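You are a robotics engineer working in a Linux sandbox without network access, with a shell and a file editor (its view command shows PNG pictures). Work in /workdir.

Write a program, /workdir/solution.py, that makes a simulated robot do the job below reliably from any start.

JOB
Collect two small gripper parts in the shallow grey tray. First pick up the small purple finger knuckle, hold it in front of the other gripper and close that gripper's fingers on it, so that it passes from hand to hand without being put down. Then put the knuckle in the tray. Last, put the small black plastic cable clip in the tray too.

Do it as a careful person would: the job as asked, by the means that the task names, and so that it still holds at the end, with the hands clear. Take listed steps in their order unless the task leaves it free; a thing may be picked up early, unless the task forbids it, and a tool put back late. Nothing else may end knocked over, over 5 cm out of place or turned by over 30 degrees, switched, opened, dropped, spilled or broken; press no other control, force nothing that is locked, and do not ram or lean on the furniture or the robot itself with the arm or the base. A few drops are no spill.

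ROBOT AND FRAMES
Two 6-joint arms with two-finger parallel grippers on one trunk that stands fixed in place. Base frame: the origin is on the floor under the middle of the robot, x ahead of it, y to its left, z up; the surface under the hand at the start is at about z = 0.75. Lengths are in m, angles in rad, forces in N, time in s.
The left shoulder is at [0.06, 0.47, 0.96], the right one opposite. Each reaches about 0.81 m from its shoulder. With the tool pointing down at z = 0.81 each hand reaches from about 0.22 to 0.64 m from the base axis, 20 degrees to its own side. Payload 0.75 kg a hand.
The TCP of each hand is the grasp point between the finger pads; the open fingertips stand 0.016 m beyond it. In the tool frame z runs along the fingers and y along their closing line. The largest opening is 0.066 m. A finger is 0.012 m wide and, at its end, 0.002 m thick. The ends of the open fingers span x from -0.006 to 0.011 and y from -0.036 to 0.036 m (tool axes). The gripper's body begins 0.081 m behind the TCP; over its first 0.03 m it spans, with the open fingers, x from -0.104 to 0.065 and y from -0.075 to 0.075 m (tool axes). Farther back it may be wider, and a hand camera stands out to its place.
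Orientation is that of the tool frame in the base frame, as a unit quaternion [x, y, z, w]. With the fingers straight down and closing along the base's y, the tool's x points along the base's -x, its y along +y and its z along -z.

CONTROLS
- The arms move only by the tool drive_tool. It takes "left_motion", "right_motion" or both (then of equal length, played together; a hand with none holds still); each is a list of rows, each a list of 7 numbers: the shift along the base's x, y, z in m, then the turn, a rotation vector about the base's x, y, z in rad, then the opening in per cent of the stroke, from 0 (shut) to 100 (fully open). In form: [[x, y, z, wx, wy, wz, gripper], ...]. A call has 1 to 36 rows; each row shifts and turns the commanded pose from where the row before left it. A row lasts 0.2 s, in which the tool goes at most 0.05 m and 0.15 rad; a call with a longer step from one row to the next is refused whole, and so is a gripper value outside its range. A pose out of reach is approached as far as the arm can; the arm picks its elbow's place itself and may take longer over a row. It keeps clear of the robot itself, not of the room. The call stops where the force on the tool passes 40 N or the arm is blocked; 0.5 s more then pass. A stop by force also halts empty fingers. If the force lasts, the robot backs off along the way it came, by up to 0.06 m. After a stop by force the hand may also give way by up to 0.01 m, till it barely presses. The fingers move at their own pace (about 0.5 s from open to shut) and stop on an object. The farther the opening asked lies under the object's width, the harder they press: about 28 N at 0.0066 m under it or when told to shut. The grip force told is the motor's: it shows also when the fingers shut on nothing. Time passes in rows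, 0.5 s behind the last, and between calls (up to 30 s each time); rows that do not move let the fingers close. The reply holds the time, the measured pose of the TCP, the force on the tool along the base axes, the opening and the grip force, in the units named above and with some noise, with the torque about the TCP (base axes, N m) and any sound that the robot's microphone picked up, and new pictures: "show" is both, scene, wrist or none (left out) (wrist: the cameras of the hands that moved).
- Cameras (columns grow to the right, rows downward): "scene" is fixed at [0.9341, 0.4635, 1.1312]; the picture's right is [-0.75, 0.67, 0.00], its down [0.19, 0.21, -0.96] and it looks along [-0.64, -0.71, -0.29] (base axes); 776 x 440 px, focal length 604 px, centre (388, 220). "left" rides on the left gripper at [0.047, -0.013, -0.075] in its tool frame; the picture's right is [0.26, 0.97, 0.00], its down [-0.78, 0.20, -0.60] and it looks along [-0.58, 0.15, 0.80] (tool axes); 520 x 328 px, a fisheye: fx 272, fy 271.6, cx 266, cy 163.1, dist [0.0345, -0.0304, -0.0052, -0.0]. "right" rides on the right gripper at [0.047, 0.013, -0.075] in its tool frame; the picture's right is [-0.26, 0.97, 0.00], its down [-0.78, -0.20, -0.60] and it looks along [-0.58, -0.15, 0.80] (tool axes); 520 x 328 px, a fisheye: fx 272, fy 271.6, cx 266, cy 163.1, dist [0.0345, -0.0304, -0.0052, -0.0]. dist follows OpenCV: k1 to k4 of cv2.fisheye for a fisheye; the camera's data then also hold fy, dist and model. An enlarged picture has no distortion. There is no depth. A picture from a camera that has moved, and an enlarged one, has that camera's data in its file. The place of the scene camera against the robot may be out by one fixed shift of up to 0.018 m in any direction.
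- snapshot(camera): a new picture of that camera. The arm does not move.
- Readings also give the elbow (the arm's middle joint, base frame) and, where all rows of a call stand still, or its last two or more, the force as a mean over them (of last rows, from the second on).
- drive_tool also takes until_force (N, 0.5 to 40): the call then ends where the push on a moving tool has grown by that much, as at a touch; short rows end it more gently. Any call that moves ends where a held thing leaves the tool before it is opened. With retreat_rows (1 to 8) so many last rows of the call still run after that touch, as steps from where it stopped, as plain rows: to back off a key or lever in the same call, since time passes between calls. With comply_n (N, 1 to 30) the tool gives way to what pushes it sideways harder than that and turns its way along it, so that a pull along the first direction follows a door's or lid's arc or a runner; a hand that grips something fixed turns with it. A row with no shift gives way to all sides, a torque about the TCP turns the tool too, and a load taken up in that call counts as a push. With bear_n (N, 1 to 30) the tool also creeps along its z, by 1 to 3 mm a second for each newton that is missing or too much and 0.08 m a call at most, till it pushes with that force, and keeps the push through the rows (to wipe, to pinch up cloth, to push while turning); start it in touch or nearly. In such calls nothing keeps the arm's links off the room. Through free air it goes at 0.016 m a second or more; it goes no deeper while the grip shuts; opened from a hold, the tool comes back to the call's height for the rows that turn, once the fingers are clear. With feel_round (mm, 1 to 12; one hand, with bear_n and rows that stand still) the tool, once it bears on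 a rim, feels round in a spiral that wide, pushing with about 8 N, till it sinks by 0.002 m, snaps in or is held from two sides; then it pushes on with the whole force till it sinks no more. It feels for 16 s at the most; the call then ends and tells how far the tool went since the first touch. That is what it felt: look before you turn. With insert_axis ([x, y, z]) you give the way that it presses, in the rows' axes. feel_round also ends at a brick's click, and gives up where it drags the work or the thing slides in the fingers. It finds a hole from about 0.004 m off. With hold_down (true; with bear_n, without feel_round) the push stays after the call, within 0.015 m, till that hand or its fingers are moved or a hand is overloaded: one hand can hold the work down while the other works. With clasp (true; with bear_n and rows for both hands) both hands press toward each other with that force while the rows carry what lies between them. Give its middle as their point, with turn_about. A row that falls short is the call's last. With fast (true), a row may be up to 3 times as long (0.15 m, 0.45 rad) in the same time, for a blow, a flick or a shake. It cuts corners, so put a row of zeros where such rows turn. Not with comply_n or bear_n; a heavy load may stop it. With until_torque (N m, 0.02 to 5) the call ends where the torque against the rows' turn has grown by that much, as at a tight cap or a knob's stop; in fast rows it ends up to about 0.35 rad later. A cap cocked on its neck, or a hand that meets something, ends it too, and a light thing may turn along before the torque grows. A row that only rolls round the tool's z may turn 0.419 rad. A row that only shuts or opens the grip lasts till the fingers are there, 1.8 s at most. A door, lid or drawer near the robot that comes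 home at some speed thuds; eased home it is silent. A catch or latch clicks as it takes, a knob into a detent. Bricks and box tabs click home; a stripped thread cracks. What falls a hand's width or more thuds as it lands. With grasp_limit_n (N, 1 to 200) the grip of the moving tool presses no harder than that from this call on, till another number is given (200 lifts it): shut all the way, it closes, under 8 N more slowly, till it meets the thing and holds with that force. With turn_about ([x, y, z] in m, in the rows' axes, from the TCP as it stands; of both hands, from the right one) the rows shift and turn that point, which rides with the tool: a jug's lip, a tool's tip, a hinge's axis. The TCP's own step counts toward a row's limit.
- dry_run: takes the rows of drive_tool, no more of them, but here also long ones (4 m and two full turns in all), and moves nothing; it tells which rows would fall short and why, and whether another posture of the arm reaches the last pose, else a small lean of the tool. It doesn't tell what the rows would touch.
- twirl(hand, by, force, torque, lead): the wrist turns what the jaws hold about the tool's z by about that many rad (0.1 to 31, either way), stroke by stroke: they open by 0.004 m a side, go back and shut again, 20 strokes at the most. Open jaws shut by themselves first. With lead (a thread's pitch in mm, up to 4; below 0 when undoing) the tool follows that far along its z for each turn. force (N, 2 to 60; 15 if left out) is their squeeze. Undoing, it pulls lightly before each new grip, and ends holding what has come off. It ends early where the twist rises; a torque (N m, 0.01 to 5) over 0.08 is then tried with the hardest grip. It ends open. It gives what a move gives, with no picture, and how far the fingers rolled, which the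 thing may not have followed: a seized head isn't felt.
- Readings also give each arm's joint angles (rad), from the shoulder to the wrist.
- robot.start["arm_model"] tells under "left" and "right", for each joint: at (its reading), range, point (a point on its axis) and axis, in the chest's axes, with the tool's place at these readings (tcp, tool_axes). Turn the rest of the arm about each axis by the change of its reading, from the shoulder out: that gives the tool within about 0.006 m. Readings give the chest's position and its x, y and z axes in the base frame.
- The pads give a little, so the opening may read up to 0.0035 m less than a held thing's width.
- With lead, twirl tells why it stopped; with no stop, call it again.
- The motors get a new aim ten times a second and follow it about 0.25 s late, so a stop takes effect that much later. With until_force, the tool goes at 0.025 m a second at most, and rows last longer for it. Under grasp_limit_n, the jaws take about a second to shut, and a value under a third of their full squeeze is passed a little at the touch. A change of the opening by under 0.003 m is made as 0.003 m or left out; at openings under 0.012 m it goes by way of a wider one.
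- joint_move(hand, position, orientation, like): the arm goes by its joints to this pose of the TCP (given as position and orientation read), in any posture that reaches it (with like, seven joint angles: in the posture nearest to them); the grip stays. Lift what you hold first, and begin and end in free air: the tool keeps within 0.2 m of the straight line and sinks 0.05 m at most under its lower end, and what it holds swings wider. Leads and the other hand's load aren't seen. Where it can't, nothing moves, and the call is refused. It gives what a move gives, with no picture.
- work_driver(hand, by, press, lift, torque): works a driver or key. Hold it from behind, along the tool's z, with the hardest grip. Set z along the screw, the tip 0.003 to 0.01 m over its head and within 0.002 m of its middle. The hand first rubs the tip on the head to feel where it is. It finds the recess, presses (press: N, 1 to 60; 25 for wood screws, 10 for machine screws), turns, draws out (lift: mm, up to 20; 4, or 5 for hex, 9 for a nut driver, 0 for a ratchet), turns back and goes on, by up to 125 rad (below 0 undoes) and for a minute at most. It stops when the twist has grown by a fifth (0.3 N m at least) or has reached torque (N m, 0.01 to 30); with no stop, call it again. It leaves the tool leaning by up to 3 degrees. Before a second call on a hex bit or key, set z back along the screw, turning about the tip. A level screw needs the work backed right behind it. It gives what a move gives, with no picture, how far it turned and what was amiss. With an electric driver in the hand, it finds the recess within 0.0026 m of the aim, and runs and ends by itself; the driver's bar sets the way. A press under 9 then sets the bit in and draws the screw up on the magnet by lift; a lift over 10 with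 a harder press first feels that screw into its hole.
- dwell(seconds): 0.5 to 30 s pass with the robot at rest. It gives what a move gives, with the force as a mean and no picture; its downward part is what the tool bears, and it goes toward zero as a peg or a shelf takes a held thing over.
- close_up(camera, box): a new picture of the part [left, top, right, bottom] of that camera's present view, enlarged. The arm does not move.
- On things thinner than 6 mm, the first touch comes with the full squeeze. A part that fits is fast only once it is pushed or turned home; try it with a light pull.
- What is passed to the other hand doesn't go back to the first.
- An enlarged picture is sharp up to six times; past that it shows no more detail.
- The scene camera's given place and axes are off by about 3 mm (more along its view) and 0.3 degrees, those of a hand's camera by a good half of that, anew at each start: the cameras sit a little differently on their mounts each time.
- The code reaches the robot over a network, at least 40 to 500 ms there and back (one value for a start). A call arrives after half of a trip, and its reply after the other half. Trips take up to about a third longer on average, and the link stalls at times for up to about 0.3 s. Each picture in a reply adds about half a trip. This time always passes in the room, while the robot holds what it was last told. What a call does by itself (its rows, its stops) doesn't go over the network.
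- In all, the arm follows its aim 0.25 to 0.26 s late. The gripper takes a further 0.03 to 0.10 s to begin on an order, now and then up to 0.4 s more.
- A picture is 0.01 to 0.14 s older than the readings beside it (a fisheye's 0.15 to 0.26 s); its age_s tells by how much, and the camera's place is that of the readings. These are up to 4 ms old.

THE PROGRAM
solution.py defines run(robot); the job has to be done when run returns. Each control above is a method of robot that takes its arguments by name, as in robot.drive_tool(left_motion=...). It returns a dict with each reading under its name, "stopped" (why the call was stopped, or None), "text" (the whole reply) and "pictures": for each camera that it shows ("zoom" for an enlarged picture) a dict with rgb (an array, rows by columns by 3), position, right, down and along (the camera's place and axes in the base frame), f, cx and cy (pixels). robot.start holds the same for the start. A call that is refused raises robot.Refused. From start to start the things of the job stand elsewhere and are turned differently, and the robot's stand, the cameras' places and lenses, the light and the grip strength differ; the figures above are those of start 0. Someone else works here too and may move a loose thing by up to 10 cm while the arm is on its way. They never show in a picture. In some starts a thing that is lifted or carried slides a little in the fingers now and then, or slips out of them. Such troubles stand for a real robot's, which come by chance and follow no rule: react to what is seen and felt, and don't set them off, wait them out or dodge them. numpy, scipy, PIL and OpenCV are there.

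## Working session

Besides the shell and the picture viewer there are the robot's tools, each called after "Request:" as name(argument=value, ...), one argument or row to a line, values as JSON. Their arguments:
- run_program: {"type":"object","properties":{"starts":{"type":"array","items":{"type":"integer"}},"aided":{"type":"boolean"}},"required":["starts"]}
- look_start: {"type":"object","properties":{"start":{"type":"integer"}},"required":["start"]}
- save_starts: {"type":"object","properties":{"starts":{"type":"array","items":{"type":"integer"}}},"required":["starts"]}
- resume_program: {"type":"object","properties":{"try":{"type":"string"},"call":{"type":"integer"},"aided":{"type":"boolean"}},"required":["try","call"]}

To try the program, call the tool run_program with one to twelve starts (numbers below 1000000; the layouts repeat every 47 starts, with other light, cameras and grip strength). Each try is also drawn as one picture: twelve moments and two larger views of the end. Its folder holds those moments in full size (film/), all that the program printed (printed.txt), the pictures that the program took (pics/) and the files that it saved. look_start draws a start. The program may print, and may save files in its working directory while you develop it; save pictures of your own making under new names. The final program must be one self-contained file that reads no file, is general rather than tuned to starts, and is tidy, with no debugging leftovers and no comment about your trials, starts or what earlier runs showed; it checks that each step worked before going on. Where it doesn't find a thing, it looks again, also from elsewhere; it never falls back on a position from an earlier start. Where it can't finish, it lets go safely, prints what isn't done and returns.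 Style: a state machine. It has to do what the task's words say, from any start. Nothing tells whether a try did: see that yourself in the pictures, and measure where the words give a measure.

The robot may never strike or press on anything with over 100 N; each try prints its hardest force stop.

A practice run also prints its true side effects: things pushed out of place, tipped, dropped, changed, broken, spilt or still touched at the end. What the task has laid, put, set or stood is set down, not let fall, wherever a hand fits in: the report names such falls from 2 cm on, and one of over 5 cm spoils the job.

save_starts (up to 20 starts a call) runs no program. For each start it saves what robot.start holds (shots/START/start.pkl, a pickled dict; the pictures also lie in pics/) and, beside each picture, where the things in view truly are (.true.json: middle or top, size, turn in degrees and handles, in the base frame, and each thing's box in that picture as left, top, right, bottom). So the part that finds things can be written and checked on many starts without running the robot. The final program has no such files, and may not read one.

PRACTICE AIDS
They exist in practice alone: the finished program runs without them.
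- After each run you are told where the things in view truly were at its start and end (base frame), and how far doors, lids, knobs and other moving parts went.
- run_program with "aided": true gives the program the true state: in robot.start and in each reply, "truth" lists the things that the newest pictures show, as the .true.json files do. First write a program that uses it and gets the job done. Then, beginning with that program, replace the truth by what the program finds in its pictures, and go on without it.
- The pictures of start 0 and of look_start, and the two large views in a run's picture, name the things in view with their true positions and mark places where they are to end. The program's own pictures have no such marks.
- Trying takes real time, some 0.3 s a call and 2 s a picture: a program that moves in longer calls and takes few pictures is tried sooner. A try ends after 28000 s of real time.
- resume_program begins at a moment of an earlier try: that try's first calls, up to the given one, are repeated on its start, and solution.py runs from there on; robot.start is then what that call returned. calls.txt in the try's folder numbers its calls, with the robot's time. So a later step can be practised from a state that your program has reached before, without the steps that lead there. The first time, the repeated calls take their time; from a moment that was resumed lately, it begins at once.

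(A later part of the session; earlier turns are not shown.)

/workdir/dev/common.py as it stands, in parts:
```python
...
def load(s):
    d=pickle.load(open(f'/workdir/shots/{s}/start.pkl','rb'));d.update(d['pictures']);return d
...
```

View /workdir/runs/018_start31415/film.png

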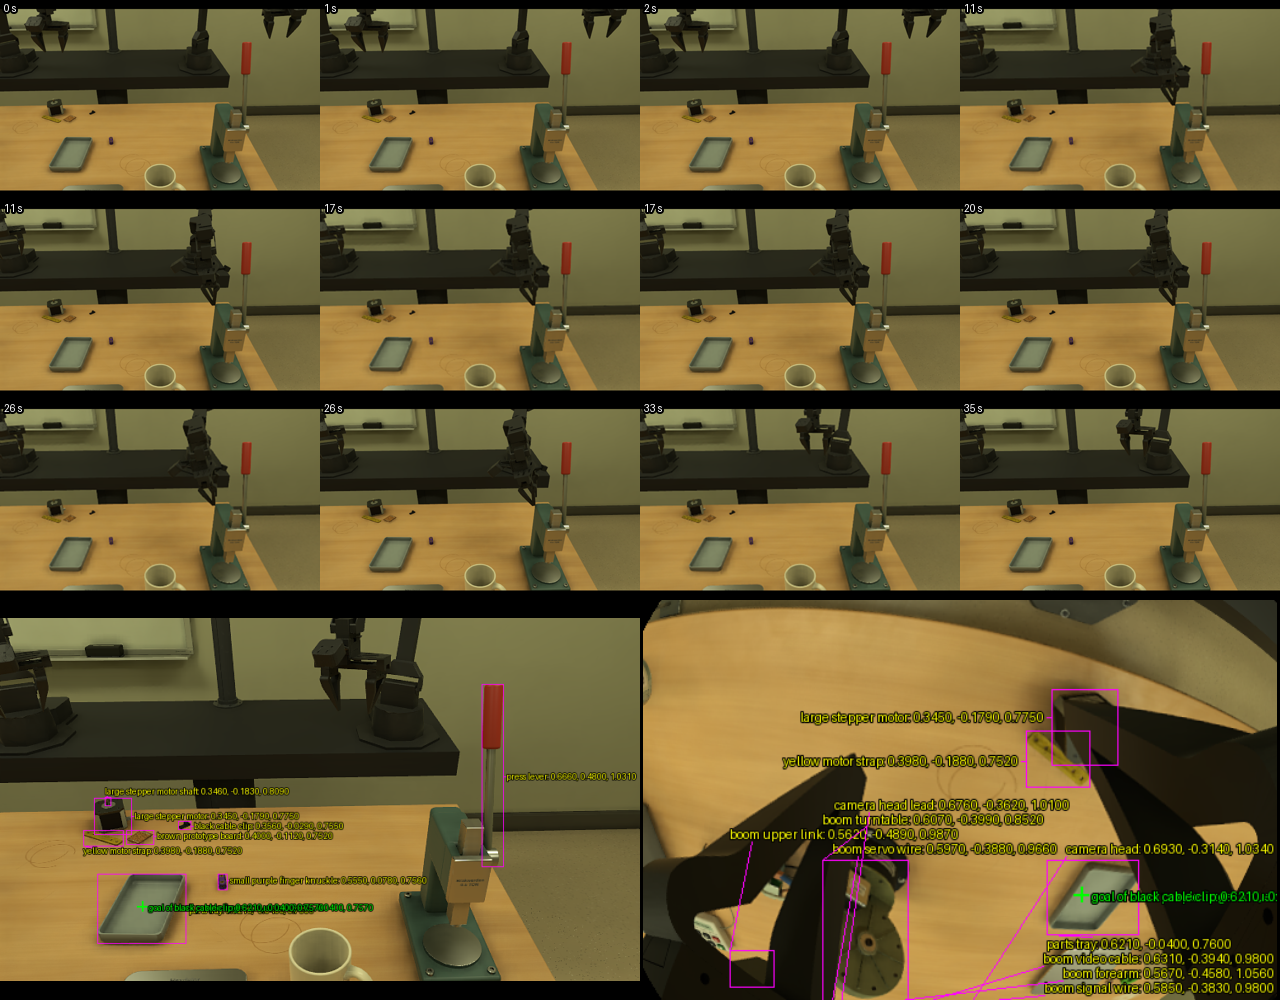

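```bash
cd /workdir/dev/src; cat 1_geometry.py 3_arm.py
```

```text
"""Pass the purple knuckle from hand to hand, then put it and the black cable clip in the grey tray.

Poses are 4x4 matrices in the base frame (m, rad). The arms' readings are some millimetres and
degrees off, so every approach is steered by the hand's own camera: the outline of the thing in
the picture is matched with a model of its shape, which tells where it lies from the fingertips.
"""
from collections import Counter
from dataclasses import dataclass, replace
from enum import Enum
from functools import cached_property

import cv2
import numpy as np
from scipy.interpolate import interp1d
from scipy.ndimage import binary_fill_holes, gaussian_filter1d, map_coordinates
from scipy.spatial.transform import Rotation

MM = 0.001
DEG = np.pi / 180
TABLE_Z = 0.75
CLUTTER_Z = 0.82  # Travelling hands stay above the low things on the bench.


class Setback(Exception):
    """A step has not worked."""


# ------------------------------------------------------------------------------------------ poses


def shift(x=0.0, y=0.0, z=0.0):
    offset = np.stack(np.broadcast_arrays(x, y, z), -1)
    pose = np.tile(np.eye(4), offset.shape[:-1] + (1, 1))
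    pose[..., :3, 3] = offset
    return pose


def turn(axis, angle):
    i, j = {"x": (1, 2), "y": (2, 0), "z": (0, 1)}[axis]
    pose = np.tile(np.eye(4), np.shape(angle) + (1, 1))
    pose[..., i, i] = pose[..., j, j] = np.cos(angle)
    pose[..., j, i] = np.sin(angle)
    pose[..., i, j] = -np.sin(angle)
    return pose


def make_pose(position, axes):
    pose = shift(*position)
    pose[:3, :3] = axes
    return pose


def place_of(pose):
    return pose[..., :3, 3]


def axes_of(pose):
    return pose[..., :3, :3]


def inverse(pose):
    return np.linalg.inv(pose)


def transform(pose, points):
    return np.atleast_2d(points) @ np.swapaxes(axes_of(pose), -1, -2) + pose[..., None, :3, 3]


def turn_between(first, second):
    """The rotation vector, in the base's axes, that turns one pose's axes into the other's."""
    return Rotation.from_matrix(axes_of(second) @ np.swapaxes(axes_of(first), -1, -2)).as_rotvec()


def length(vector):
    return np.linalg.norm(vector, axis=-1)


def joined(vectors):
    return np.vstack([np.empty((0, 3)), *vectors])


def combinations(*choices):
    return [values.ravel() for values in np.meshgrid(*choices, indexing="ij")]


def grid(xs, ys, z):
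    return np.column_stack(combinations(xs, ys, [z]))


def degrees(first, last, step):
    return np.arange(first, last + 1, step) * DEG


def excess(value, limit, scale):
    """A cost that is zero up to the limit and one at a scale's distance beyond it."""
    return (np.maximum(value - limit, 0) / scale) ** 2


def lack(value, limit, scale):
    """A cost that is zero down to the limit and one at a scale's distance under it."""
    return excess(limit, value, scale)


def cheapest(cost, *choices):
    """The lowest cost, and the choices that go with it."""
    best = np.argmin(cost)
    return (cost[best], *(choice[best] for choice in choices))


DOWN = turn("y", np.pi)


# ----------------------------------------------------------------------------------------- shapes


def rounded_block(x, half_length, half_width, radius, bottom, top, bevel=0.0):
    """The corner points of a convex block with rounded upright edges, from sizes in mm."""
    angles = np.concatenate([np.linspace(k, k + 1, 8 if radius else 1) for k in range(4)]) * np.pi / 2
    corners = np.repeat([(1, 1), (-1, 1), (-1, -1), (1, -1)], len(angles) // 4, axis=0)
    half = np.array([half_length, half_width])
    ring = corners * (half - radius) + radius * np.c_[np.cos(angles), np.sin(angles)]
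    inset = ring * (1 - bevel / half)
    layers = (inset, bottom), (ring, bottom + bevel), (ring, top - bevel), (inset, top)
    points = np.vstack([np.c_[layer + [x, 0], np.full(len(layer), z)] for layer, z in layers])
    return np.unique(points, axis=0) * MM


@dataclass
class Shape:
    """A thing as it lies: the origin is on the surface under it, x along its length, z up."""

    pieces: list  # Convex sets of points.
    grips: tuple = ()  # The x of the places where it can be gripped across y.

    def __post_init__(self):
        self.points = np.vstack(self.pieces)
        self.size = np.ptp(self.points, axis=0)
        self.middle = np.array([0, 0, self.points[:, 2].max() - self.size[2] / 2])

    def tipped(self, rotation):
        points = transform(rotation, self.points)
        low, high = points.min(0), points.max(0)
        settle = shift(0, -(low[1] + high[1]) / 2, -low[2]) @ rotation
        return Shape([transform(settle, piece) for piece in self.pieces], self.grips)


def knuckle_shapes():
    """Two round bosses, one of them forked, joined by a waist: lying flat, and on its side."""
    pieces = [rounded_block(-9, 7, 7, 7, 0, 12, 0.5), rounded_block(-4.5, 4.5, 4.8, 0, 0, 12, 0.5)]
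    for prong in (0, 3.3), (8.7, 12):
        pieces += [rounded_block(9, 7, 7, 7, *prong, 0.5), rounded_block(0, 9, 4.8, 0, *prong, 0.5)]
    flat = Shape(pieces, (-9 * MM, 9 * MM))
    return [flat, flat.tipped(turn("x", 90 * DEG))]


def clip_shapes():
    """A plate with a tube across it: on the plate, on either side, and on its back."""
    tube = rounded_block(5, 4.5, 4.5, 4.5, -6, 6, 0.6)[:, [0, 2, 1]] + [0, 0, 5.1 * MM]
    flat = Shape([rounded_block(0, 13, 6, 3.6, 0, 3, 0.6), tube], (4 * MM,))
    tumbles = turn("x", 90 * DEG), turn("x", -90 * DEG), turn("y", -21 * DEG) @ turn("x", np.pi)
    return [flat] + [flat.tipped(rotation) for rotation in tumbles]


def finger_pieces(gap, height=28 * MM):
    """The ends of both fingers; the origin is midway between their tips, the axes are the tool's."""
    return [
        np.array([(x, side * (gap / 2 + y), -back)
                  for back in (0, height)
                  for x in (-4.9 * MM - 0.34 * back, 4.9 * MM + 0.19 * back)
                  for y in (0.09 * back, 1.8 * MM + 0.48 * back)])
        for side in (1, -1)
    ]


TRAY = Shape([rounded_block(0, 74.3, 49.3, 9.5, 19, 20)])  # The rim alone: the walls look like wood.
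TRAY_INSIDE = np.array([72, 47]) * MM
TRAY_FLOOR, TRAY_RIM = 4.5 * MM, 20 * MM


@dataclass
class Sighting:
    shape: Shape
    pose: np.ndarray
    match: float = 0.0  # From 0 to 1: how well the shape explains the outline seen.

    @property
    def middle(self):
        return transform(self.pose, self.shape.middle)[0]

    def on_table(self):
        """The same thing, level and at the table's height."""
        x, y, _ = place_of(self.pose)
        yaw = np.arctan2(self.pose[1, 0], self.pose[0, 0])
        return replace(self, pose=shift(x, y, TABLE_Z) @ turn("z", yaw))


# ------------------------------------------------------------------------------------------- arms

UPPER_ARM, FOREARM, HAND = np.hypot(0.0595, 0.3), 0.3, 0.1998
ELBOW_OFFSET = np.arctan2(0.0595, 0.3)
FRICTION = np.array([2.2, 0, 6, 3, 4, 2.5]) * 1e-3  # How far each joint trails its aim (rad),
FRICTION_BY_REACH = np.array([0, 0.047, 0, 0, 0, 0])  # and how much farther per metre of reach.
STRETCH = 0.583  # With the wrist farther from the shoulder, friction reads as a great force.
FULL_GAP = 0.066
DECK_X, DECK_Z = 0.2, 0.832  # The front and the top of the slab that carries the arms.
BODY = np.array([  # The hand's outermost points, from the fingertips: cameras, rail and wrist.
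    (x, side * y, z) for side in (1, -1) for x, y, z in (
        (0.062, 0.03, -0.094), (-0.107, 0.025, -0.097), (-0.118, 0.025, -0.155),
        (0.02, 0.075, -0.097), (-0.02, 0.075, -0.097), (0.04, 0.04, -0.25), (-0.04, 0.04, -0.25))])
TOO_HARD = 40  # No pose is used that costs more than this.


class Arm:
    """One arm. Its poses are those of the point midway between the fingertips."""

    def __init__(self, robot, side, readings):
        self.robot, self.side, self.readings = robot, side, readings
        self.outward = 1 if side == "left" else -1
        self.shoulder = np.array([0.06, 0.47 * self.outward, 0.96])
        self.tips = shift(3.1 * MM, 0, 16.2 * MM)
        self.calibrated = False
        self.gap = FULL_GAP
        self.held = None  # A Sighting of what the fingers hold, from the fingertips.

    @property
    def tool(self):
        axes = Rotation.from_quat(self.readings[f"{self.side}_orientation"]).as_matrix()
        return make_pose(self.readings[f"{self.side}_position"], axes)

    @property
    def pose(self):
        return self.tool @ self.tips

    @property
    def width(self):
        return self.readings[f"{self.side}_gripper_width"]

    @property
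    def shut_on_nothing(self):
        return self.width < 4 * MM

    def pose_at(self, joints):
        waist, shoulder, elbow, twist, pitch, roll = np.moveaxis(joints, -1, 0)
        return (shift(*self.shoulder) @ turn("z", waist) @ turn("y", shoulder + ELBOW_OFFSET) @ shift(z=UPPER_ARM)
                @ turn("y", elbow - ELBOW_OFFSET) @ shift(z=FOREARM)
                @ turn("z", twist) @ turn("y", pitch) @ turn("z", roll) @ shift(z=HAND) @ self.tips)

    def wrist_at(self, pose):
        return place_of(pose @ inverse(self.tips) @ shift(z=-HAND)) - self.shoulder

    def joints_at(self, pose):
        wrist = self.wrist_at(pose)
        x, y, z = np.moveaxis(wrist, -1, 0)
        cosine = (length(wrist) ** 2 - UPPER_ARM ** 2 - FOREARM ** 2) / (2 * UPPER_ARM * FOREARM)
        waist, bend = np.arctan2(y, x), np.arccos(np.clip(cosine, -1, 1))
        lean = (np.arctan2(np.hypot(x, y), z)
                - np.arctan2(FOREARM * np.sin(bend), UPPER_ARM + FOREARM * np.cos(bend)))
        rest = turn("y", -lean - bend) @ turn("z", -waist) @ pose
        return np.stack([waist, lean - ELBOW_OFFSET, bend + ELBOW_OFFSET,
                         np.arctan2(rest[..., 1, 2], rest[..., 0, 2]),
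                         np.arccos(np.clip(rest[..., 2, 2], -1, 1)),
                         np.arctan2(rest[..., 2, 1], -rest[..., 2, 0])], -1)

    def strain(self, pose):
        """The cost of a pose for being near the ends of the joints' ranges, the bench or the robot."""
        _, shoulder, elbow, twist, pitch, roll = np.moveaxis(self.joints_at(pose), -1, 0)
        stretch = length(self.wrist_at(pose))
        body = transform(pose, BODY)
        floor = np.where(body[..., 0] < DECK_X, DECK_Z, TABLE_Z)
        return (excess(stretch, 0.56, 0.012) + excess(stretch, STRETCH, 0.001)
                + excess(shoulder, 1.12, 0.04) + excess(shoulder, 1.18, 0.005) + excess(elbow, 2.7, 0.05)
                + excess(abs(twist), 2.7, 0.06) + excess(abs(pitch - 1.2), 0.75, 0.04)
                + excess(abs(roll), 2.7, 0.06) + lack(body[..., 2] - floor, 0.035, 0.005).max(-1))

    def leaning(self, point, lean):
        """The hand at the point, with its fingers pointing down and away from the shoulder."""
        away = point - self.shoulder
        return (shift(*np.moveaxis(point, -1, 0)) @ turn("z", np.arctan2(away[..., 1], away[..., 0]))
                @ turn("y", -lean) @ DOWN)

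    def overlooking(self, point, distance):
        """The most upright easy pose in which the hand's camera sees the point past the fingers."""
        leans = degrees(0, 45, 5)
        poses = self.leaning(point, leans) @ shift(0.35 * distance, 0, -distance)
        return cheapest(self.strain(poses) + leans / (10 * DEG), poses)[1]

    def drawn_in(self, pose):
        """The pose, moved level toward the shoulder if the arm would be stretched too far."""
        x, y, z = self.wrist_at(pose)
        share = min(np.sqrt(STRETCH ** 2 - z ** 2) / np.hypot(x, y) - 1, 0)
        return shift(share * x, share * y) @ pose

    def above(self, pose, height):
        return self.drawn_in(shift(z=height) @ pose) if height > 0 else pose

    def is_near(self, pose, distance, angle):
        return (length(place_of(pose) - place_of(self.pose)) < distance
                and length(turn_between(self.pose, pose)) < angle)

    def headroom(self, pose):
        """How far the hand and what it holds stay above everything low on the bench."""
        ends = self.held_points() if self.held else np.zeros((1, 3))
        points = transform(pose, np.vstack([BODY, ends, np.zeros(3)]))
        return np.min(points[..., 2] - np.where(points[..., 0] < DECK_X, DECK_Z + 0.02, CLUTTER_Z), axis=-1)

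    def held_points(self):
        return transform(self.held.pose, self.held.shape.points)

    def play(self, steps):
        """Run rows of shifts and turns, and check that nothing stopped them or was lost."""
        opening = 100 * min(self.gap / FULL_GAP, 1.0)
        parts = 1 + np.maximum(length(steps[:, :3]) / 0.048, length(steps[:, 3:]) / 0.145).astype(int)
        rows = [[*map(float, step), float(opening)] for step in np.repeat(steps / parts[:, None], parts, 0)]
        for first in range(0, len(rows), 36):
            reply = self.robot.drive_tool(**{f"{self.side}_motion": rows[first:first + 36]})
            self.readings.update(reply)
            if self.held and self.shut_on_nothing:
                self.held = None
                raise Setback(f"the part has slipped from the {self.side} hand")
            if reply["stopped"]:
                raise Setback(f"the {self.side} arm was stopped: {reply['stopped']}")

    def grip(self, gap):
        self.gap = gap
        self.play(np.zeros((3, 6)))

    def follow(self, path, pace):
        """Run along a path of joint angles, starting and ending gently and aiming ahead of friction."""
        poses = self.pose_at(path)
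        effort = np.max([length(np.diff(place_of(poses), axis=0)) / pace,
                         length(turn_between(poses[:-1], poses[1:])) / 0.1,
                         abs(np.diff(path, axis=0)).max(axis=1) / 0.14], axis=0)
        effort = np.r_[0, np.cumsum(effort + 1e-9)]
        count = int(np.ceil(effort[-1])) + 2
        speed = np.minimum(np.minimum(np.arange(count), np.arange(count)[::-1]) + 1, 3)
        timed = interp1d(effort, path, axis=0)(effort[-1] * (np.cumsum(speed) / speed.sum()))
        padded = np.vstack([path[0], path[0], timed, path[-1]])
        heading = padded[3:] - padded[:-3]
        reach = length(self.wrist_at(self.pose_at(timed))[:, :2])
        lead = (FRICTION + np.outer(reach, FRICTION_BY_REACH)) * np.sign(heading) * (abs(heading) > 1.2e-3)
        aims = self.pose_at(np.vstack([path[0], timed + lead, path[-1] + lead[-1], path[-1]])) @ inverse(self.tips)
        self.play(np.c_[np.diff(place_of(aims), axis=0), turn_between(aims[:-1], aims[1:])])

    def line(self, start, goal):
        shares = np.linspace(0, 1, 12)[:, None]
        poses = shift(*(place_of(start) + shares * (place_of(goal) - place_of(start))).T)
        poses[:, :3, :3] = Rotation.from_rotvec(shares * turn_between(start, goal)).as_matrix() @ axes_of(start)
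        return self.joints_at(poses)

    def move(self, goal, tolerance=1.5 * MM, pace=0.015):
        """Go straight to a pose nearby, and make up for falling short."""
        for _ in range(3):
            self.follow(self.line(self.pose, goal), pace)
            if length(place_of(goal) - place_of(self.pose)) < tolerance:
                break

    def travel(self, goal):
        """Go to any pose by the joints, high enough to pass over the things on the bench."""
        start = self.pose
        above_start, above_goal = (self.above(pose, -self.headroom(pose)) for pose in (start, goal))
        shares = np.linspace(0, 1, 60)
        first, last = self.joints_at(above_start), self.joints_at(above_goal)
        level = first + shares[:, None] * (last - first)
        for lift in np.arange(0, 0.5, 0.02):
            arc = level - lift * np.outer(np.sin(np.pi * shares), [0, 1, 0, 0, 0, 0])
            if self.headroom(self.pose_at(arc)).min() > -3 * MM:
                break
        self.follow(np.vstack([self.line(start, above_start), arc, self.line(above_goal, goal)]), 0.028)
        if length(place_of(goal) - place_of(self.pose)) > 6 * MM:
            self.move(goal, 6 * MM)

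    def lift(self, height):
        self.move(self.above(self.pose, height), 0.02, 0.01)

    def back_off(self, distance):
        self.move(self.drawn_in(self.pose @ shift(z=-distance)), 0.02)

    def park(self):
        goal = self.leaning(np.array([0.3, 0.33 * self.outward, 0.98]), 0.0)
        if length(place_of(goal) - place_of(self.pose)) > 0.02:
            self.travel(goal)


# ------------------------------------------------------------------------------------------ plans

PLAY = 14 * MM  # The fingers are opened this much wider than what they take or let go of.
LOOK_BACK = shift(0.018, 0, -0.075)  # From a grip to where the hand's camera has a good view of it.


def open_fingers(shape):
    """Points all over the ends of the fingers, as they are opened for a part of this shape."""
    pieces = [piece for height in range(6, 37, 6) for piece in finger_pieces(shape.size[1] + PLAY, height * MM)]
    return np.unique(joined(pieces), axis=0)


def room_in_tray(points, taken, inside=True):
    """How far sets of points, given from the tray, stay from its walls and from the spots taken."""
    flat, low = points[..., :2], points[..., 2] < TRAY_RIM + 6 * MM
    to_wall = np.min(TRAY_INSIDE - abs(flat), -1) if inside else np.max(abs(flat) - TRAY.size[:2] / 2, -1)
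    to_taken = np.min([np.ones_like(to_wall)] + [length(flat - spot[:2]) for spot in taken], axis=0)
    return np.where(low, to_wall, 1).min(axis=-1), np.where(low, to_taken, 1).min(axis=-1)


def plan_grip(arm, sighting, tray, taken=(), for_hand_over=False):
    """The cost and the pose, from the part, of the best grip; it leans only as far as it has to."""
    shape = sighting.shape
    along, lean, tip, yaw, roll = combinations(
        shape.grips, degrees(-55, 55, 5), degrees(-20, 20, 4), degrees(-24, 24, 8), (0, np.pi))
    height = 1.5 * MM + 4.9 * MM * abs(np.sin(lean)) + (shape.size[1] + PLAY + 2 * MM) / 2 * abs(np.sin(tip))
    grips = (shift(along) @ turn("z", yaw) @ shift(-3 * MM * np.sin(lean), 0, height)
             @ turn("y", lean) @ turn("x", tip) @ DOWN @ turn("z", roll))
    poses = sighting.pose @ grips
    from_tray = inverse(tray.on_table().pose) @ sighting.on_table().pose
    inside = np.all(abs(place_of(from_tray)[:2]) < TRAY_INSIDE)
    fingers = transform(shift(z=inside * TRAY_FLOOR) @ from_tray @ grips, open_fingers(shape))
    to_wall, to_taken = room_in_tray(fingers, taken, inside)
    cost = (arm.strain(poses) + (lean / 0.35) ** 2 + (tip / 0.11) ** 2 + (yaw / 0.18) ** 2
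            + excess(height, shape.size[2] / 2 + MM, MM)
            + lack(to_wall, 3 * MM, 1.5 * MM) + lack(to_taken, 20 * MM, 1.5 * MM)
            + 0.25 * abs(arm.joints_at(poses)[:, 5] - arm.joints_at(arm.pose)[5]))
    if for_hand_over:
        cost += lack(lean * np.sign(along), 0, DEG)
    return cheapest(cost, grips)


def finger_profile():
    """Points round a finger's end, as seen along the closing line."""
    corners = finger_pieces(0, 0.02)[0][[4, 0, 2, 6]] * [1, 0, 1]
    return np.vstack([np.linspace(first, last, 12) for first, last in zip(corners, corners[1:])])


def plan_hand_over(giver, receiver, best_heading):
    """The cost, the giver's pose, and the receiver's grip from the knuckle.

    The knuckle is held upright by its lower boss. The receiver takes the upper one from the other
    side, with its fingers closing the same way and its camera above, looking down on the knuckle.
    """
    held = giver.held
    giver_tips = inverse(held.pose)
    upright = shift(*held.shape.middle) @ turn("z", np.pi if giver_tips[0, 3] > 0 else 0.0)

    slant, along, depth = combinations(degrees(130, 170, 10), [9 * MM, 11 * MM], [4 * MM, 2 * MM])
    grips = upright @ shift(along) @ turn("y", slant) @ DOWN @ shift(z=depth)
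    profile = finger_profile()
    apart = transform(grips, profile)[:, :, None] - transform(giver_tips, profile)
    room = length(apart[..., [0, 2]]).min(axis=(1, 2))
    grip_cost = (((slant - 150 * DEG) / 0.2) ** 2 + excess(along, 9 * MM, 1.5 * MM)
                 + lack(depth, 4 * MM, 1.5 * MM) + lack(room, 7 * MM, 0.8 * MM))

    choice, x, z, heading, tilt = combinations(np.arange(len(grips)), (0.4, 0.44), (0.88, 0.91, 0.94, 0.98),
                                               degrees(-40, 40, 10), degrees(-10, 40, 10))
    knuckle = (shift(x, 0, z) @ turn("z", heading - giver.outward * np.pi / 2) @ turn("y", tilt - np.pi / 2)
               @ inverse(upright))
    giving, taking = knuckle @ giver_tips, knuckle @ grips[choice]
    cost = (grip_cost[choice] + giver.strain(giving) + receiver.strain(taking)
            + receiver.strain(taking @ LOOK_BACK)
            + lack(giver.headroom(giving), 0, 0.01) + lack(receiver.headroom(taking), 0, 0.01)
            + ((heading - best_heading) / 0.6) ** 2 + (tilt / 0.3) ** 2 + (z - 0.88) / 0.05 + (0.44 - x) / 0.1)
    return cheapest(cost, giving, grips[choice])


def lowest_on(surface_z, poses, points):
    """The poses, raised or lowered till the lowest of the hand's points is at the surface."""
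    return shift(z=surface_z - transform(poses, points)[..., 2].min(axis=-1)) @ poses


def plan_place(arm, tray, held, taken=()):
    """The cost and the pose, from the tray, where the held part rests on its floor.

    It keeps clear of the spots taken; the first part leaves an easy spot for the next.
    """
    spots = grid(np.arange(-48, 49, 8), np.arange(-24, 25, 8), 0) * MM
    spot, lean, roll = combinations(np.arange(len(spots)), degrees(0, 55, 5), degrees(-60, 60, 30))
    points = np.vstack([transform(held.pose, held.shape.points[::4]), open_fingers(held.shape)])
    poses = inverse(tray.pose) @ arm.leaning(transform(tray.pose, spots[spot]), lean) @ turn("z", roll)
    poses = shift(*(spots[spot] - transform(poses, held.middle)[:, 0]).T) @ poses
    poses = lowest_on(TRAY_FLOOR + 3 * MM, poses, points)

    to_wall, to_taken = room_in_tray(transform(poses, points), taken)
    slope = np.arccos(np.minimum(abs((poses @ held.pose)[:, 2, 2]), 1))
    cost = (arm.strain(tray.pose @ poses) + (slope / 0.35) ** 2 + excess(lean, 20 * DEG, 0.15) + (roll / 0.8) ** 2
            + lack(to_wall, 20 * MM, 4 * MM) + lack(to_taken, 34 * MM, 3 * MM))
    crowding = lack(length(spots[:, None] - spots), 0.052, 0.004)
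    for_next = np.min(crowding + cost.reshape(len(spots), -1).min(axis=1), axis=1)[spot]
    return cheapest(cost if taken else cost + 1.2 * for_next, cost, poses)[1:]
```

```bash
cd /workdir/dev/src; cat 4_job.py
```

```text
# ------------------------------------------------------------------------------------------- eyes


class Eyes:
    """The scene camera and the two hand cameras."""

    def __init__(self, robot, arms):
        self.robot, self.arms = robot, arms
        self.first = robot.start["pictures"]
        self.gains = {camera: colour_gain(picture) for camera, picture in self.first.items()}
        self.mounts = {side: inverse(arm.tool) @ Lens(self.first[side]).pose for side, arm in arms.items()}

    def lens(self, camera):
        pose = self.arms[camera].tool @ self.mounts[camera] if camera in self.arms else None
        return Lens(self.first[camera], pose)

    def view(self, camera, picture):
        view = View(picture, self.gains[camera])
        if camera in self.arms:
            arm = self.arms[camera]
            fingers = view.silhouette(finger_pieces(arm.width, 0.04), arm.pose)
            view.hidden = grow(fingers, 0.8 * MM / view.pixel_size(place_of(arm.pose)))
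        return view

    def look(self, camera):
        return self.view(camera, self.robot.snapshot(camera=camera)["pictures"][camera])

    def zoom(self, camera, point, radius):
        """An enlarged picture of what lies within the radius round the point."""
        lens = self.lens(camera)
        half = np.clip(radius / lens.pixel_size(point), 30, lens.size[1] / 2)
        centre = np.clip(lens.pixels(point)[0], half, lens.size - half)
        box = [int(edge) for edge in (*(centre - half), *(centre + half))]
        return self.view(camera, self.robot.close_up(camera=camera, box=box)["pictures"]["zoom"])

    def calibrate(self, arm):
        """Measure where the wide open fingertips stand from the hand's camera."""
        if not arm.calibrated and arm.width > FULL_GAP - MM:
            fingers = find_fingers(self.zoom(arm.side, place_of(arm.pose), 0.048), arm.pose, FULL_GAP)
            if fingers:
                arm.tips = shift(*place_of(inverse(arm.tool) @ fingers.pose))
                arm.calibrated = True

    def find(self, camera, part):
        """The part, if this camera shows it, or None."""
        for point in part.candidates(self.look(camera))[:4]:
            if sighting := part.recognise(self.zoom(camera, point, 0.03), point):
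                return sighting
        return None

    def follow(self, arm, part, expected, slack, radius=0.027):
        return part.follow(self.zoom(arm.side, expected.middle, radius), expected, slack)


# -------------------------------------------------------------------------------------------- job


class State(Enum):
    SURVEY = "survey"
    PICK_KNUCKLE = "pick_knuckle"
    HAND_OVER = "hand_over"
    PLACE_KNUCKLE = "place_knuckle"
    PICK_CLIP = "pick_clip"
    PLACE_CLIP = "place_clip"
    CHECK = "check"
    RECOVER = "recover"
    GIVE_UP = "give_up"
    DONE = "done"


class Job:
    """Each state is the method of its name, and returns the state that follows."""

    TRIES = 7  # Setbacks that one state may have.
    LOOKOUTS = [(0.39, 0.08), (0.56, 0.02), (0.32, -0.06), (0.55, -0.12), (0.36, 0.24), (0.54, 0.18)]

    def __init__(self, robot):
        self.robot = robot
        readings = dict(robot.start)
        self.arms = {side: Arm(robot, side, readings) for side in ("left", "right")}
        self.eyes = Eyes(robot, self.arms)
        self.giver, self.receiver = self.arms["left"], self.arms["right"]
        self.carrier = self.receiver  # The arm that last took a part toward the tray.
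        self.tray = None
        self.passed = False
        self.released = set()  # The names of the parts that were last let go on the tray's floor.
        self.stored = {}  # For each part seen in the tray, by name: where, from the tray.
        self.state = State.SURVEY
        self.setbacks = Counter()

    def run(self):
        while self.state is not State.DONE:
            try:
                self.state = getattr(self, self.state.value)()
            except (Setback, self.robot.Refused) as trouble:
                print(f"{self.state.value}: {trouble}")
                self.setbacks[self.state] += 1
                self.state = State.RECOVER if self.failures < self.TRIES else State.GIVE_UP

    @property
    def failures(self):
        return self.setbacks[self.state]

    def vary(self, *ways):
        """One of the ways to do a thing: the first, and the next after each setback of this state."""
        return ways[self.failures % len(ways)]

    # The states

    def survey(self):
        for arm in self.arms.values():
            self.eyes.calibrate(arm)
        self.locate_tray()
        return State.PICK_KNUCKLE

    def pick_knuckle(self):
        if self.passed:
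            if self.may_stay(KNUCKLE):
                return State.PICK_CLIP
            self.pick(self.receiver, KNUCKLE, self.locate(KNUCKLE))
            return State.PLACE_KNUCKLE
        knuckle = self.locate(KNUCKLE)
        self.giver = min(self.arms.values(), key=lambda arm: (
            plan_grip(arm, knuckle, self.tray, for_hand_over=True)[0]
            + self.placing_cost(self.other(arm), knuckle)))
        self.receiver = self.other(self.giver)
        self.pick(self.giver, KNUCKLE, knuckle, True)
        return State.HAND_OVER

    def hand_over(self):
        giver, receiver = self.giver, self.receiver
        grip = self.present()
        knuckle = replace(giver.held, pose=giver.pose @ giver.held.pose)
        receiver.gap = FULL_GAP
        receiver.travel(knuckle.pose @ grip @ LOOK_BACK)
        self.eyes.calibrate(receiver)
        knuckle = (self.eyes.follow(receiver, KNUCKLE, knuckle, HELD, 0.045)
                   or self.eyes.follow(receiver, KNUCKLE, knuckle, HELD, 0.08))
        if not knuckle:
            raise Setback(f"the {receiver.side} hand does not see the knuckle")
        self.take(receiver, KNUCKLE, knuckle, grip, HELD)

        giver.held = None
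        giver.grip(knuckle.shape.size[1] + PLAY)
        if receiver.shut_on_nothing:
            raise Setback("the knuckle has not stayed in the other hand")
        self.passed = True
        giver.back_off(0.06)
        giver.gap = FULL_GAP
        giver.park()
        return State.PLACE_KNUCKLE

    def place_knuckle(self):
        self.place(self.receiver, KNUCKLE)
        return State.PICK_CLIP

    def pick_clip(self):
        if self.may_stay(CLIP):
            return State.CHECK
        clip = self.locate(CLIP)
        arm = min(self.arms.values(), key=lambda arm: (
            plan_grip(arm, clip, self.tray)[0] + self.placing_cost(arm, clip) + 2 * (arm is not self.carrier)))
        self.pick(arm, CLIP, clip)
        return State.PLACE_CLIP

    def place_clip(self):
        self.place(self.carrier, CLIP)
        return State.CHECK

    def check(self):
        for part in KNUCKLE, CLIP:
            if not self.lies_in_tray(part):
                raise Setback(f"the {part.name} is not seen in the tray")
        for arm in self.arms.values():
            arm.park()
        print("Done: the knuckle has passed from hand to hand, and it and the clip lie in the tray.")
        return State.DONE

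    def recover(self):
        """Draw the empty hands back, and go on from what is held and what lies in the tray."""
        for arm in self.arms.values():
            if arm.shut_on_nothing:
                arm.held = None
            if not arm.held:
                if arm.gap < FULL_GAP:
                    arm.grip(max(arm.gap, 0.028))
                    arm.back_off(0.05)
                    arm.grip(FULL_GAP)
                if self.other(arm).held:
                    arm.park()
        if self.tray is None:
            return State.SURVEY
        if KNUCKLE.name in self.stored:
            return State.PLACE_CLIP if self.carrier.held else State.PICK_CLIP
        if self.receiver.held:
            self.passed = True
            return State.PLACE_KNUCKLE
        return State.HAND_OVER if self.giver.held else State.PICK_KNUCKLE

    def give_up(self):
        """Set down what is held, draw the hands back and tell what is left."""
        for arm in sorted(self.arms.values(), key=lambda arm: arm.held is not None):
            for _ in range(3):
                try:
                    if arm.held:
                        self.put_back(arm)
                    arm.gap = FULL_GAP
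                    arm.park()
                    break
                except (Setback, self.robot.Refused) as trouble:
                    print(f"give_up: {trouble}")
        undone = [] if self.passed else ["passing the knuckle from hand to hand"]
        missing = [part for part in (KNUCKLE, CLIP) if part.name not in self.stored]
        undone += [f"putting the {part.name} in the tray" for part in missing]
        print("Not done:", "; ".join(undone or ["the last check, with the hands clear"]))
        return State.DONE

    # Looking for things

    def other(self, arm):
        return self.arms["right" if arm.side == "left" else "left"]

    def search(self, name, spot):
        """Try each camera where it is, then the hands' cameras from over the bench."""
        scene = self.vary(["scene"], ["scene"], [])
        for camera in *scene, self.carrier.side, self.other(self.carrier).side:
            if sighting := spot(camera):
                return sighting
        for arm in self.carrier, self.other(self.carrier):
            if self.other(arm).held:
                continue
            self.other(arm).park()
            for x, y in self.LOOKOUTS:
                arm.travel(arm.overlooking(np.array([x, y * arm.outward, TABLE_Z]), 0.14))
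                for camera in arm.side, *scene:
                    if sighting := spot(camera):
                        return sighting
        raise Setback(f"the {name} is nowhere to be seen")

    def locate(self, part):
        return self.search(part.name, lambda camera: self.eyes.find(camera, part)).on_table()

    def locate_tray(self):
        self.tray = self.search("tray", lambda camera: recognise_tray(self.eyes.look(camera), self.tray)).on_table()

    def near_tray(self, sighting):
        return np.all(abs(transform(inverse(self.tray.pose), sighting.middle)[0, :2]) < TRAY_INSIDE + 0.04)

    def go_over_tray(self, arm):
        self.other(arm).park()
        pose = arm.overlooking(self.tray.middle, self.vary(0.14, 0.17, 0.11))
        if not arm.is_near(pose, 0.015, 0.2):
            arm.travel(pose)

    def lies_in_tray(self, part):
        """Whether one picture shows the tray with the part in it."""
        self.stored.pop(part.name, None)
        self.go_over_tray(self.carrier)
        for camera in self.carrier.side, "scene":
            view = self.eyes.look(camera)
            tray = recognise_tray(view, self.tray)
            if not tray:
                continue
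            self.tray = tray.on_table()
            if (spot := part.spot_in(view, tray)) is not None:
                self.stored[part.name] = spot
                return True
        return False

    def may_stay(self, part):
        """Whether the part lies in the tray, set down there or fallen where it cannot be taken."""
        return (part.name in self.released or self.failures > 1) and self.lies_in_tray(part)

    # Handling things

    def placing_cost(self, arm, sighting):
        held = replace(sighting, pose=inverse(DOWN))
        return plan_place(arm, self.tray, held)[0]

    def pick(self, arm, part, sighting, for_hand_over=False):
        self.other(arm).park()
        arm.gap = FULL_GAP
        for looks in range(4):
            cost, grip = plan_grip(arm, sighting, self.tray, self.stored.values(), for_hand_over)
            lookout = sighting.pose @ grip @ LOOK_BACK
            if looks and cost > TOO_HARD:
                raise Setback(f"the {arm.side} hand cannot get at the {part.name}")
            if looks and arm.is_near(lookout, 0.04, 0.5):
                break
            arm.travel(lookout)
            self.eyes.calibrate(arm)
            sighting = (part.recognise(self.eyes.zoom(arm.side, sighting.middle, 0.045), sighting.middle)
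                        or self.eyes.find(arm.side, part))
            if not sighting:
                raise Setback(f"the {part.name} is not where it was seen")
            if self.near_tray(sighting):
                self.tray = (recognise_tray(self.eyes.look(arm.side), self.tray) or self.tray).on_table()
        else:
            raise Setback(f"the {part.name} does not keep its place")
        self.take(arm, part, sighting, grip, LYING)
        self.carrier = arm
        self.released.discard(part.name)
        arm.lift(0.04)

    def take(self, arm, part, sighting, grip, slack):
        """Bring the fingers round the part, looking on the way, and close them on it."""
        width = sighting.shape.size[1]
        arm.gap = width + PLAY
        goal = sighting.pose @ grip
        for back in 0.03, 0.0, 0.0, 0.0:
            arm.move(goal @ shift(z=-back), 2.5 * MM if back else 1.5 * MM, 0.015 if back else 0.008)
            seen = self.eyes.follow(arm, part, sighting, slack)
            if not seen and not back:
                break
            if not seen or length(seen.middle - sighting.middle) > 0.015:
                raise Setback(f"the {part.name} is no longer where it was")
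            sighting = seen
            goal = sighting.pose @ grip if back else make_pose(place_of(sighting.pose @ grip), axes_of(goal))
            if np.all(abs(place_of(inverse(arm.pose) @ goal)) < np.array([2, 2, 1.5]) * MM):
                break
        arm.grip(width + 3 * MM)
        arm.grip(0.0)
        if not width - 4.5 * MM < arm.width < width + 2.5 * MM:
            raise Setback(f"the fingers closed to {arm.width / MM:.1f} mm, which is not the {part.name}'s width")
        in_hand = inverse(arm.pose) @ sighting.pose
        arm.held = replace(sighting, pose=shift(y=-transform(in_hand, place_of(grip))[0, 1]) @ in_hand)

    def check_hold(self, arm, part):
        """See how the part sits in the fingers; tells how far it has slid."""
        expected = replace(arm.held, pose=arm.pose @ arm.held.pose)
        seen = self.eyes.follow(arm, part, expected, HELD * [0.3, 0.3, 0.3, 1, 1, 1], 0.032)
        if not seen or seen.match < 0.65:
            return 0.0
        before = arm.held_points()
        arm.held = replace(seen, pose=inverse(arm.pose) @ seen.pose)
        return length(arm.held_points() - before).max()

    def present(self):
        """Hold the knuckle out for the other hand; gives that hand's grip."""
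        self.check_hold(self.giver, KNUCKLE)
        for _ in range(3):
            cost, pose, grip = plan_hand_over(self.giver, self.receiver, self.vary(0, 30 * DEG, -30 * DEG))
            if cost > TOO_HARD or self.failures == 3:
                self.put_back(self.giver)
                raise Setback("the knuckle sits badly for the other hand, and is taken anew")
            self.giver.travel(pose)
            if self.check_hold(self.giver, KNUCKLE) < 2.5 * MM:
                break
        return grip

    def follow_tray(self, arm, expected):
        """The tray as the hand's camera shows it; if it is not as expected, it is looked for anew."""
        tray = recognise_tray(self.eyes.look(arm.side), expected)
        if not tray or length(tray.middle - expected.middle) > 0.035:
            self.locate_tray()
            raise Setback("the tray is not where it was seen")
        self.tray = tray.on_table()
        return tray

    def place(self, arm, part):
        """Bring the part down into the tray, looking on the way, let go and see that it lies there."""
        self.carrier = arm
        self.go_over_tray(arm)
        self.check_hold(arm, part)
        tray = self.follow_tray(arm, self.tray)
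        cost, pose = plan_place(arm, tray, arm.held, self.stored.values())
        if cost > TOO_HARD:
            raise Setback(f"the tray is out of the {arm.side} arm's reach")
        goal = tray.pose @ pose
        for _ in range(3):
            arm.move(arm.above(goal, self.vary(0.04, 0.06, 0.08)), 4 * MM)
            tray = self.follow_tray(arm, tray)
            before, goal = goal, make_pose(place_of(tray.pose @ pose), axes_of(goal))
            if length((place_of(goal) - place_of(before))[:2]) < 6 * MM:
                break
        self.set_down(arm, goal)
        self.released.add(part.name)
        if not self.lies_in_tray(part):
            raise Setback(f"the {part.name} is not seen in the tray")

    def set_down(self, arm, pose):
        arm.move(pose, 5 * MM, 0.008)
        width, arm.held = arm.width, None
        arm.grip(width + PLAY)
        arm.lift(0.04)
        arm.grip(FULL_GAP)

    def put_back(self, arm):
        """Set what the hand holds down on a bare spot of the bench."""
        self.other(arm).park()
        view = self.eyes.look("scene")
        spots = grid(np.arange(0.34, 0.5, 0.02), np.arange(-0.3, 0.31, 0.02), TABLE_Z)
        cluttered = ~view.sample(~grow(~view.wood(), 25), view.pixels(spots))
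        poses = lowest_on(TABLE_Z + MM, arm.leaning(spots, 15 * DEG), np.vstack([arm.held_points(), np.zeros(3)]))
        pose = cheapest(arm.strain(poses) + 30 * cluttered + length(spots - place_of(arm.pose)) / 0.1, poses)[1]
        arm.travel(arm.above(pose, 0.04))
        self.set_down(arm, pose)


def run(robot):
    Job(robot).run()
```

```bash
cd /workdir/runs/018_start31415; ls . film pics; for f in pics/*.json; do echo $f; python -c "
import json,sys
d=json.load(open('$f'));print({k:d[k] for k in d if k in ('position','along','camera')})"; done
```

```text
.:
calls.txt
film
film.png
pics
printed.txt
solution.py

film:
00_0s.png
01_1s.png
02_2s.png
03_11s.png
04_11s.png
05_17s.png
06_17s.png
07_20s.png
08_26s.png
09_26s.png
10_33s.png
11_35s.png

pics:
000_left.json
000_left.png
000_right.json
000_right.png
000_scene.json
000_scene.png
001_zoom.json
001_zoom.png
002_zoom.json
002_zoom.png
003_scene.json
003_scene.png
004_scene.json
004_scene.png
005_zoom.json
005_zoom.png
009_scene.json
009_scene.png
010_zoom.json
010_zoom.png
012_right.json
012_right.png
013_left.json
013_left.png
014_zoom.json
014_zoom.png
017_scene.json
017_scene.png
018_zoom.json
018_zoom.png
020_scene.json
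020_scene.png
021_zoom.json
021_zoom.png
023_right.json
023_right.png
024_left.json
024_left.png
025_zoom.json
025_zoom.png
028_scene.json
028_scene.png
029_zoom.json
029_zoom.png
pics/000_left.json
{'position': [0.2802, 0.7092, 1.1447], 'along': [0.5567, 0.1329, -0.82]}
pics/000_right.json
{'position': [0.2748, -0.1347, 1.1003], 'along': [0.5717, -0.1606, -0.8046]}
pics/000_scene.json
{'position': [1.2593, 0.2363, 1.3081], 'along': [-0.8719, 0.0328, -0.4887]}
pics/001_zoom.json
{'position': [0.2802, 0.7092, 1.1447], 'along': [0.5567, 0.1329, -0.82]}
pics/002_zoom.json
{'position': [0.2747, -0.1346, 1.1004], 'along': [0.5711, -0.1603, -0.8051]}
pics/003_scene.json
{'position': [1.2593, 0.2363, 1.3081], 'along': [-0.8719, 0.0328, -0.4887]}
pics/004_scene.json
{'position': [1.2593, 0.2363, 1.3081], 'along': [-0.8719, 0.0328, -0.4887]}
pics/005_zoom.json
{'position': [1.2593, 0.2363, 1.3081], 'along': [-0.8719, 0.0328, -0.4887]}
pics/009_scene.json
{'position': [1.2593, 0.2363, 1.3081], 'along': [-0.8719, 0.0328, -0.4887]}
pics/010_zoom.json
{'position': [1.2593, 0.2363, 1.3081], 'along': [-0.8719, 0.0328, -0.4887]}
pics/012_right.json
{'position': [0.2566, -0.3396, 1.0735], 'along': [0.568, 0.1655, -0.8062]}
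pics/013_left.json
{'position': [0.5702, 0.4589, 1.0201], 'along': [0.1053, -0.4787, -0.8716]}
pics/014_zoom.json
{'position': [0.5702, 0.4589, 1.0201], 'along': [0.1054, -0.479, -0.8714]}
pics/017_scene.json
{'position': [1.2593, 0.2363, 1.3081], 'along': [-0.8719, 0.0328, -0.4887]}
pics/018_zoom.json
{'position': [1.2593, 0.2363, 1.3081], 'along': [-0.8719, 0.0328, -0.4887]}
pics/020_scene.json
{'position': [1.2593, 0.2363, 1.3081], 'along': [-0.8719, 0.0328, -0.4887]}
pics/021_zoom.json
{'position': [1.2593, 0.2363, 1.3081], 'along': [-0.8719, 0.0328, -0.4887]}
pics/023_right.json
{'position': [0.2567, -0.3395, 1.0737], 'along': [0.5677, 0.1656, -0.8064]}
pics/024_left.json
{'position': [0.5706, 0.4549, 1.0216], 'along': [0.0801, -0.4275, -0.9005]}
pics/025_zoom.json
{'position': [0.5706, 0.4549, 1.0216], 'along': [0.0801, -0.4275, -0.9005]}
pics/028_scene.json
{'position': [1.2593, 0.2363, 1.3081], 'along': [-0.8719, 0.0328, -0.4887]}
pics/029_zoom.json
{'position': [1.2593, 0.2363, 1.3081], 'along': [-0.8719, 0.0328, -0.4887]}
```

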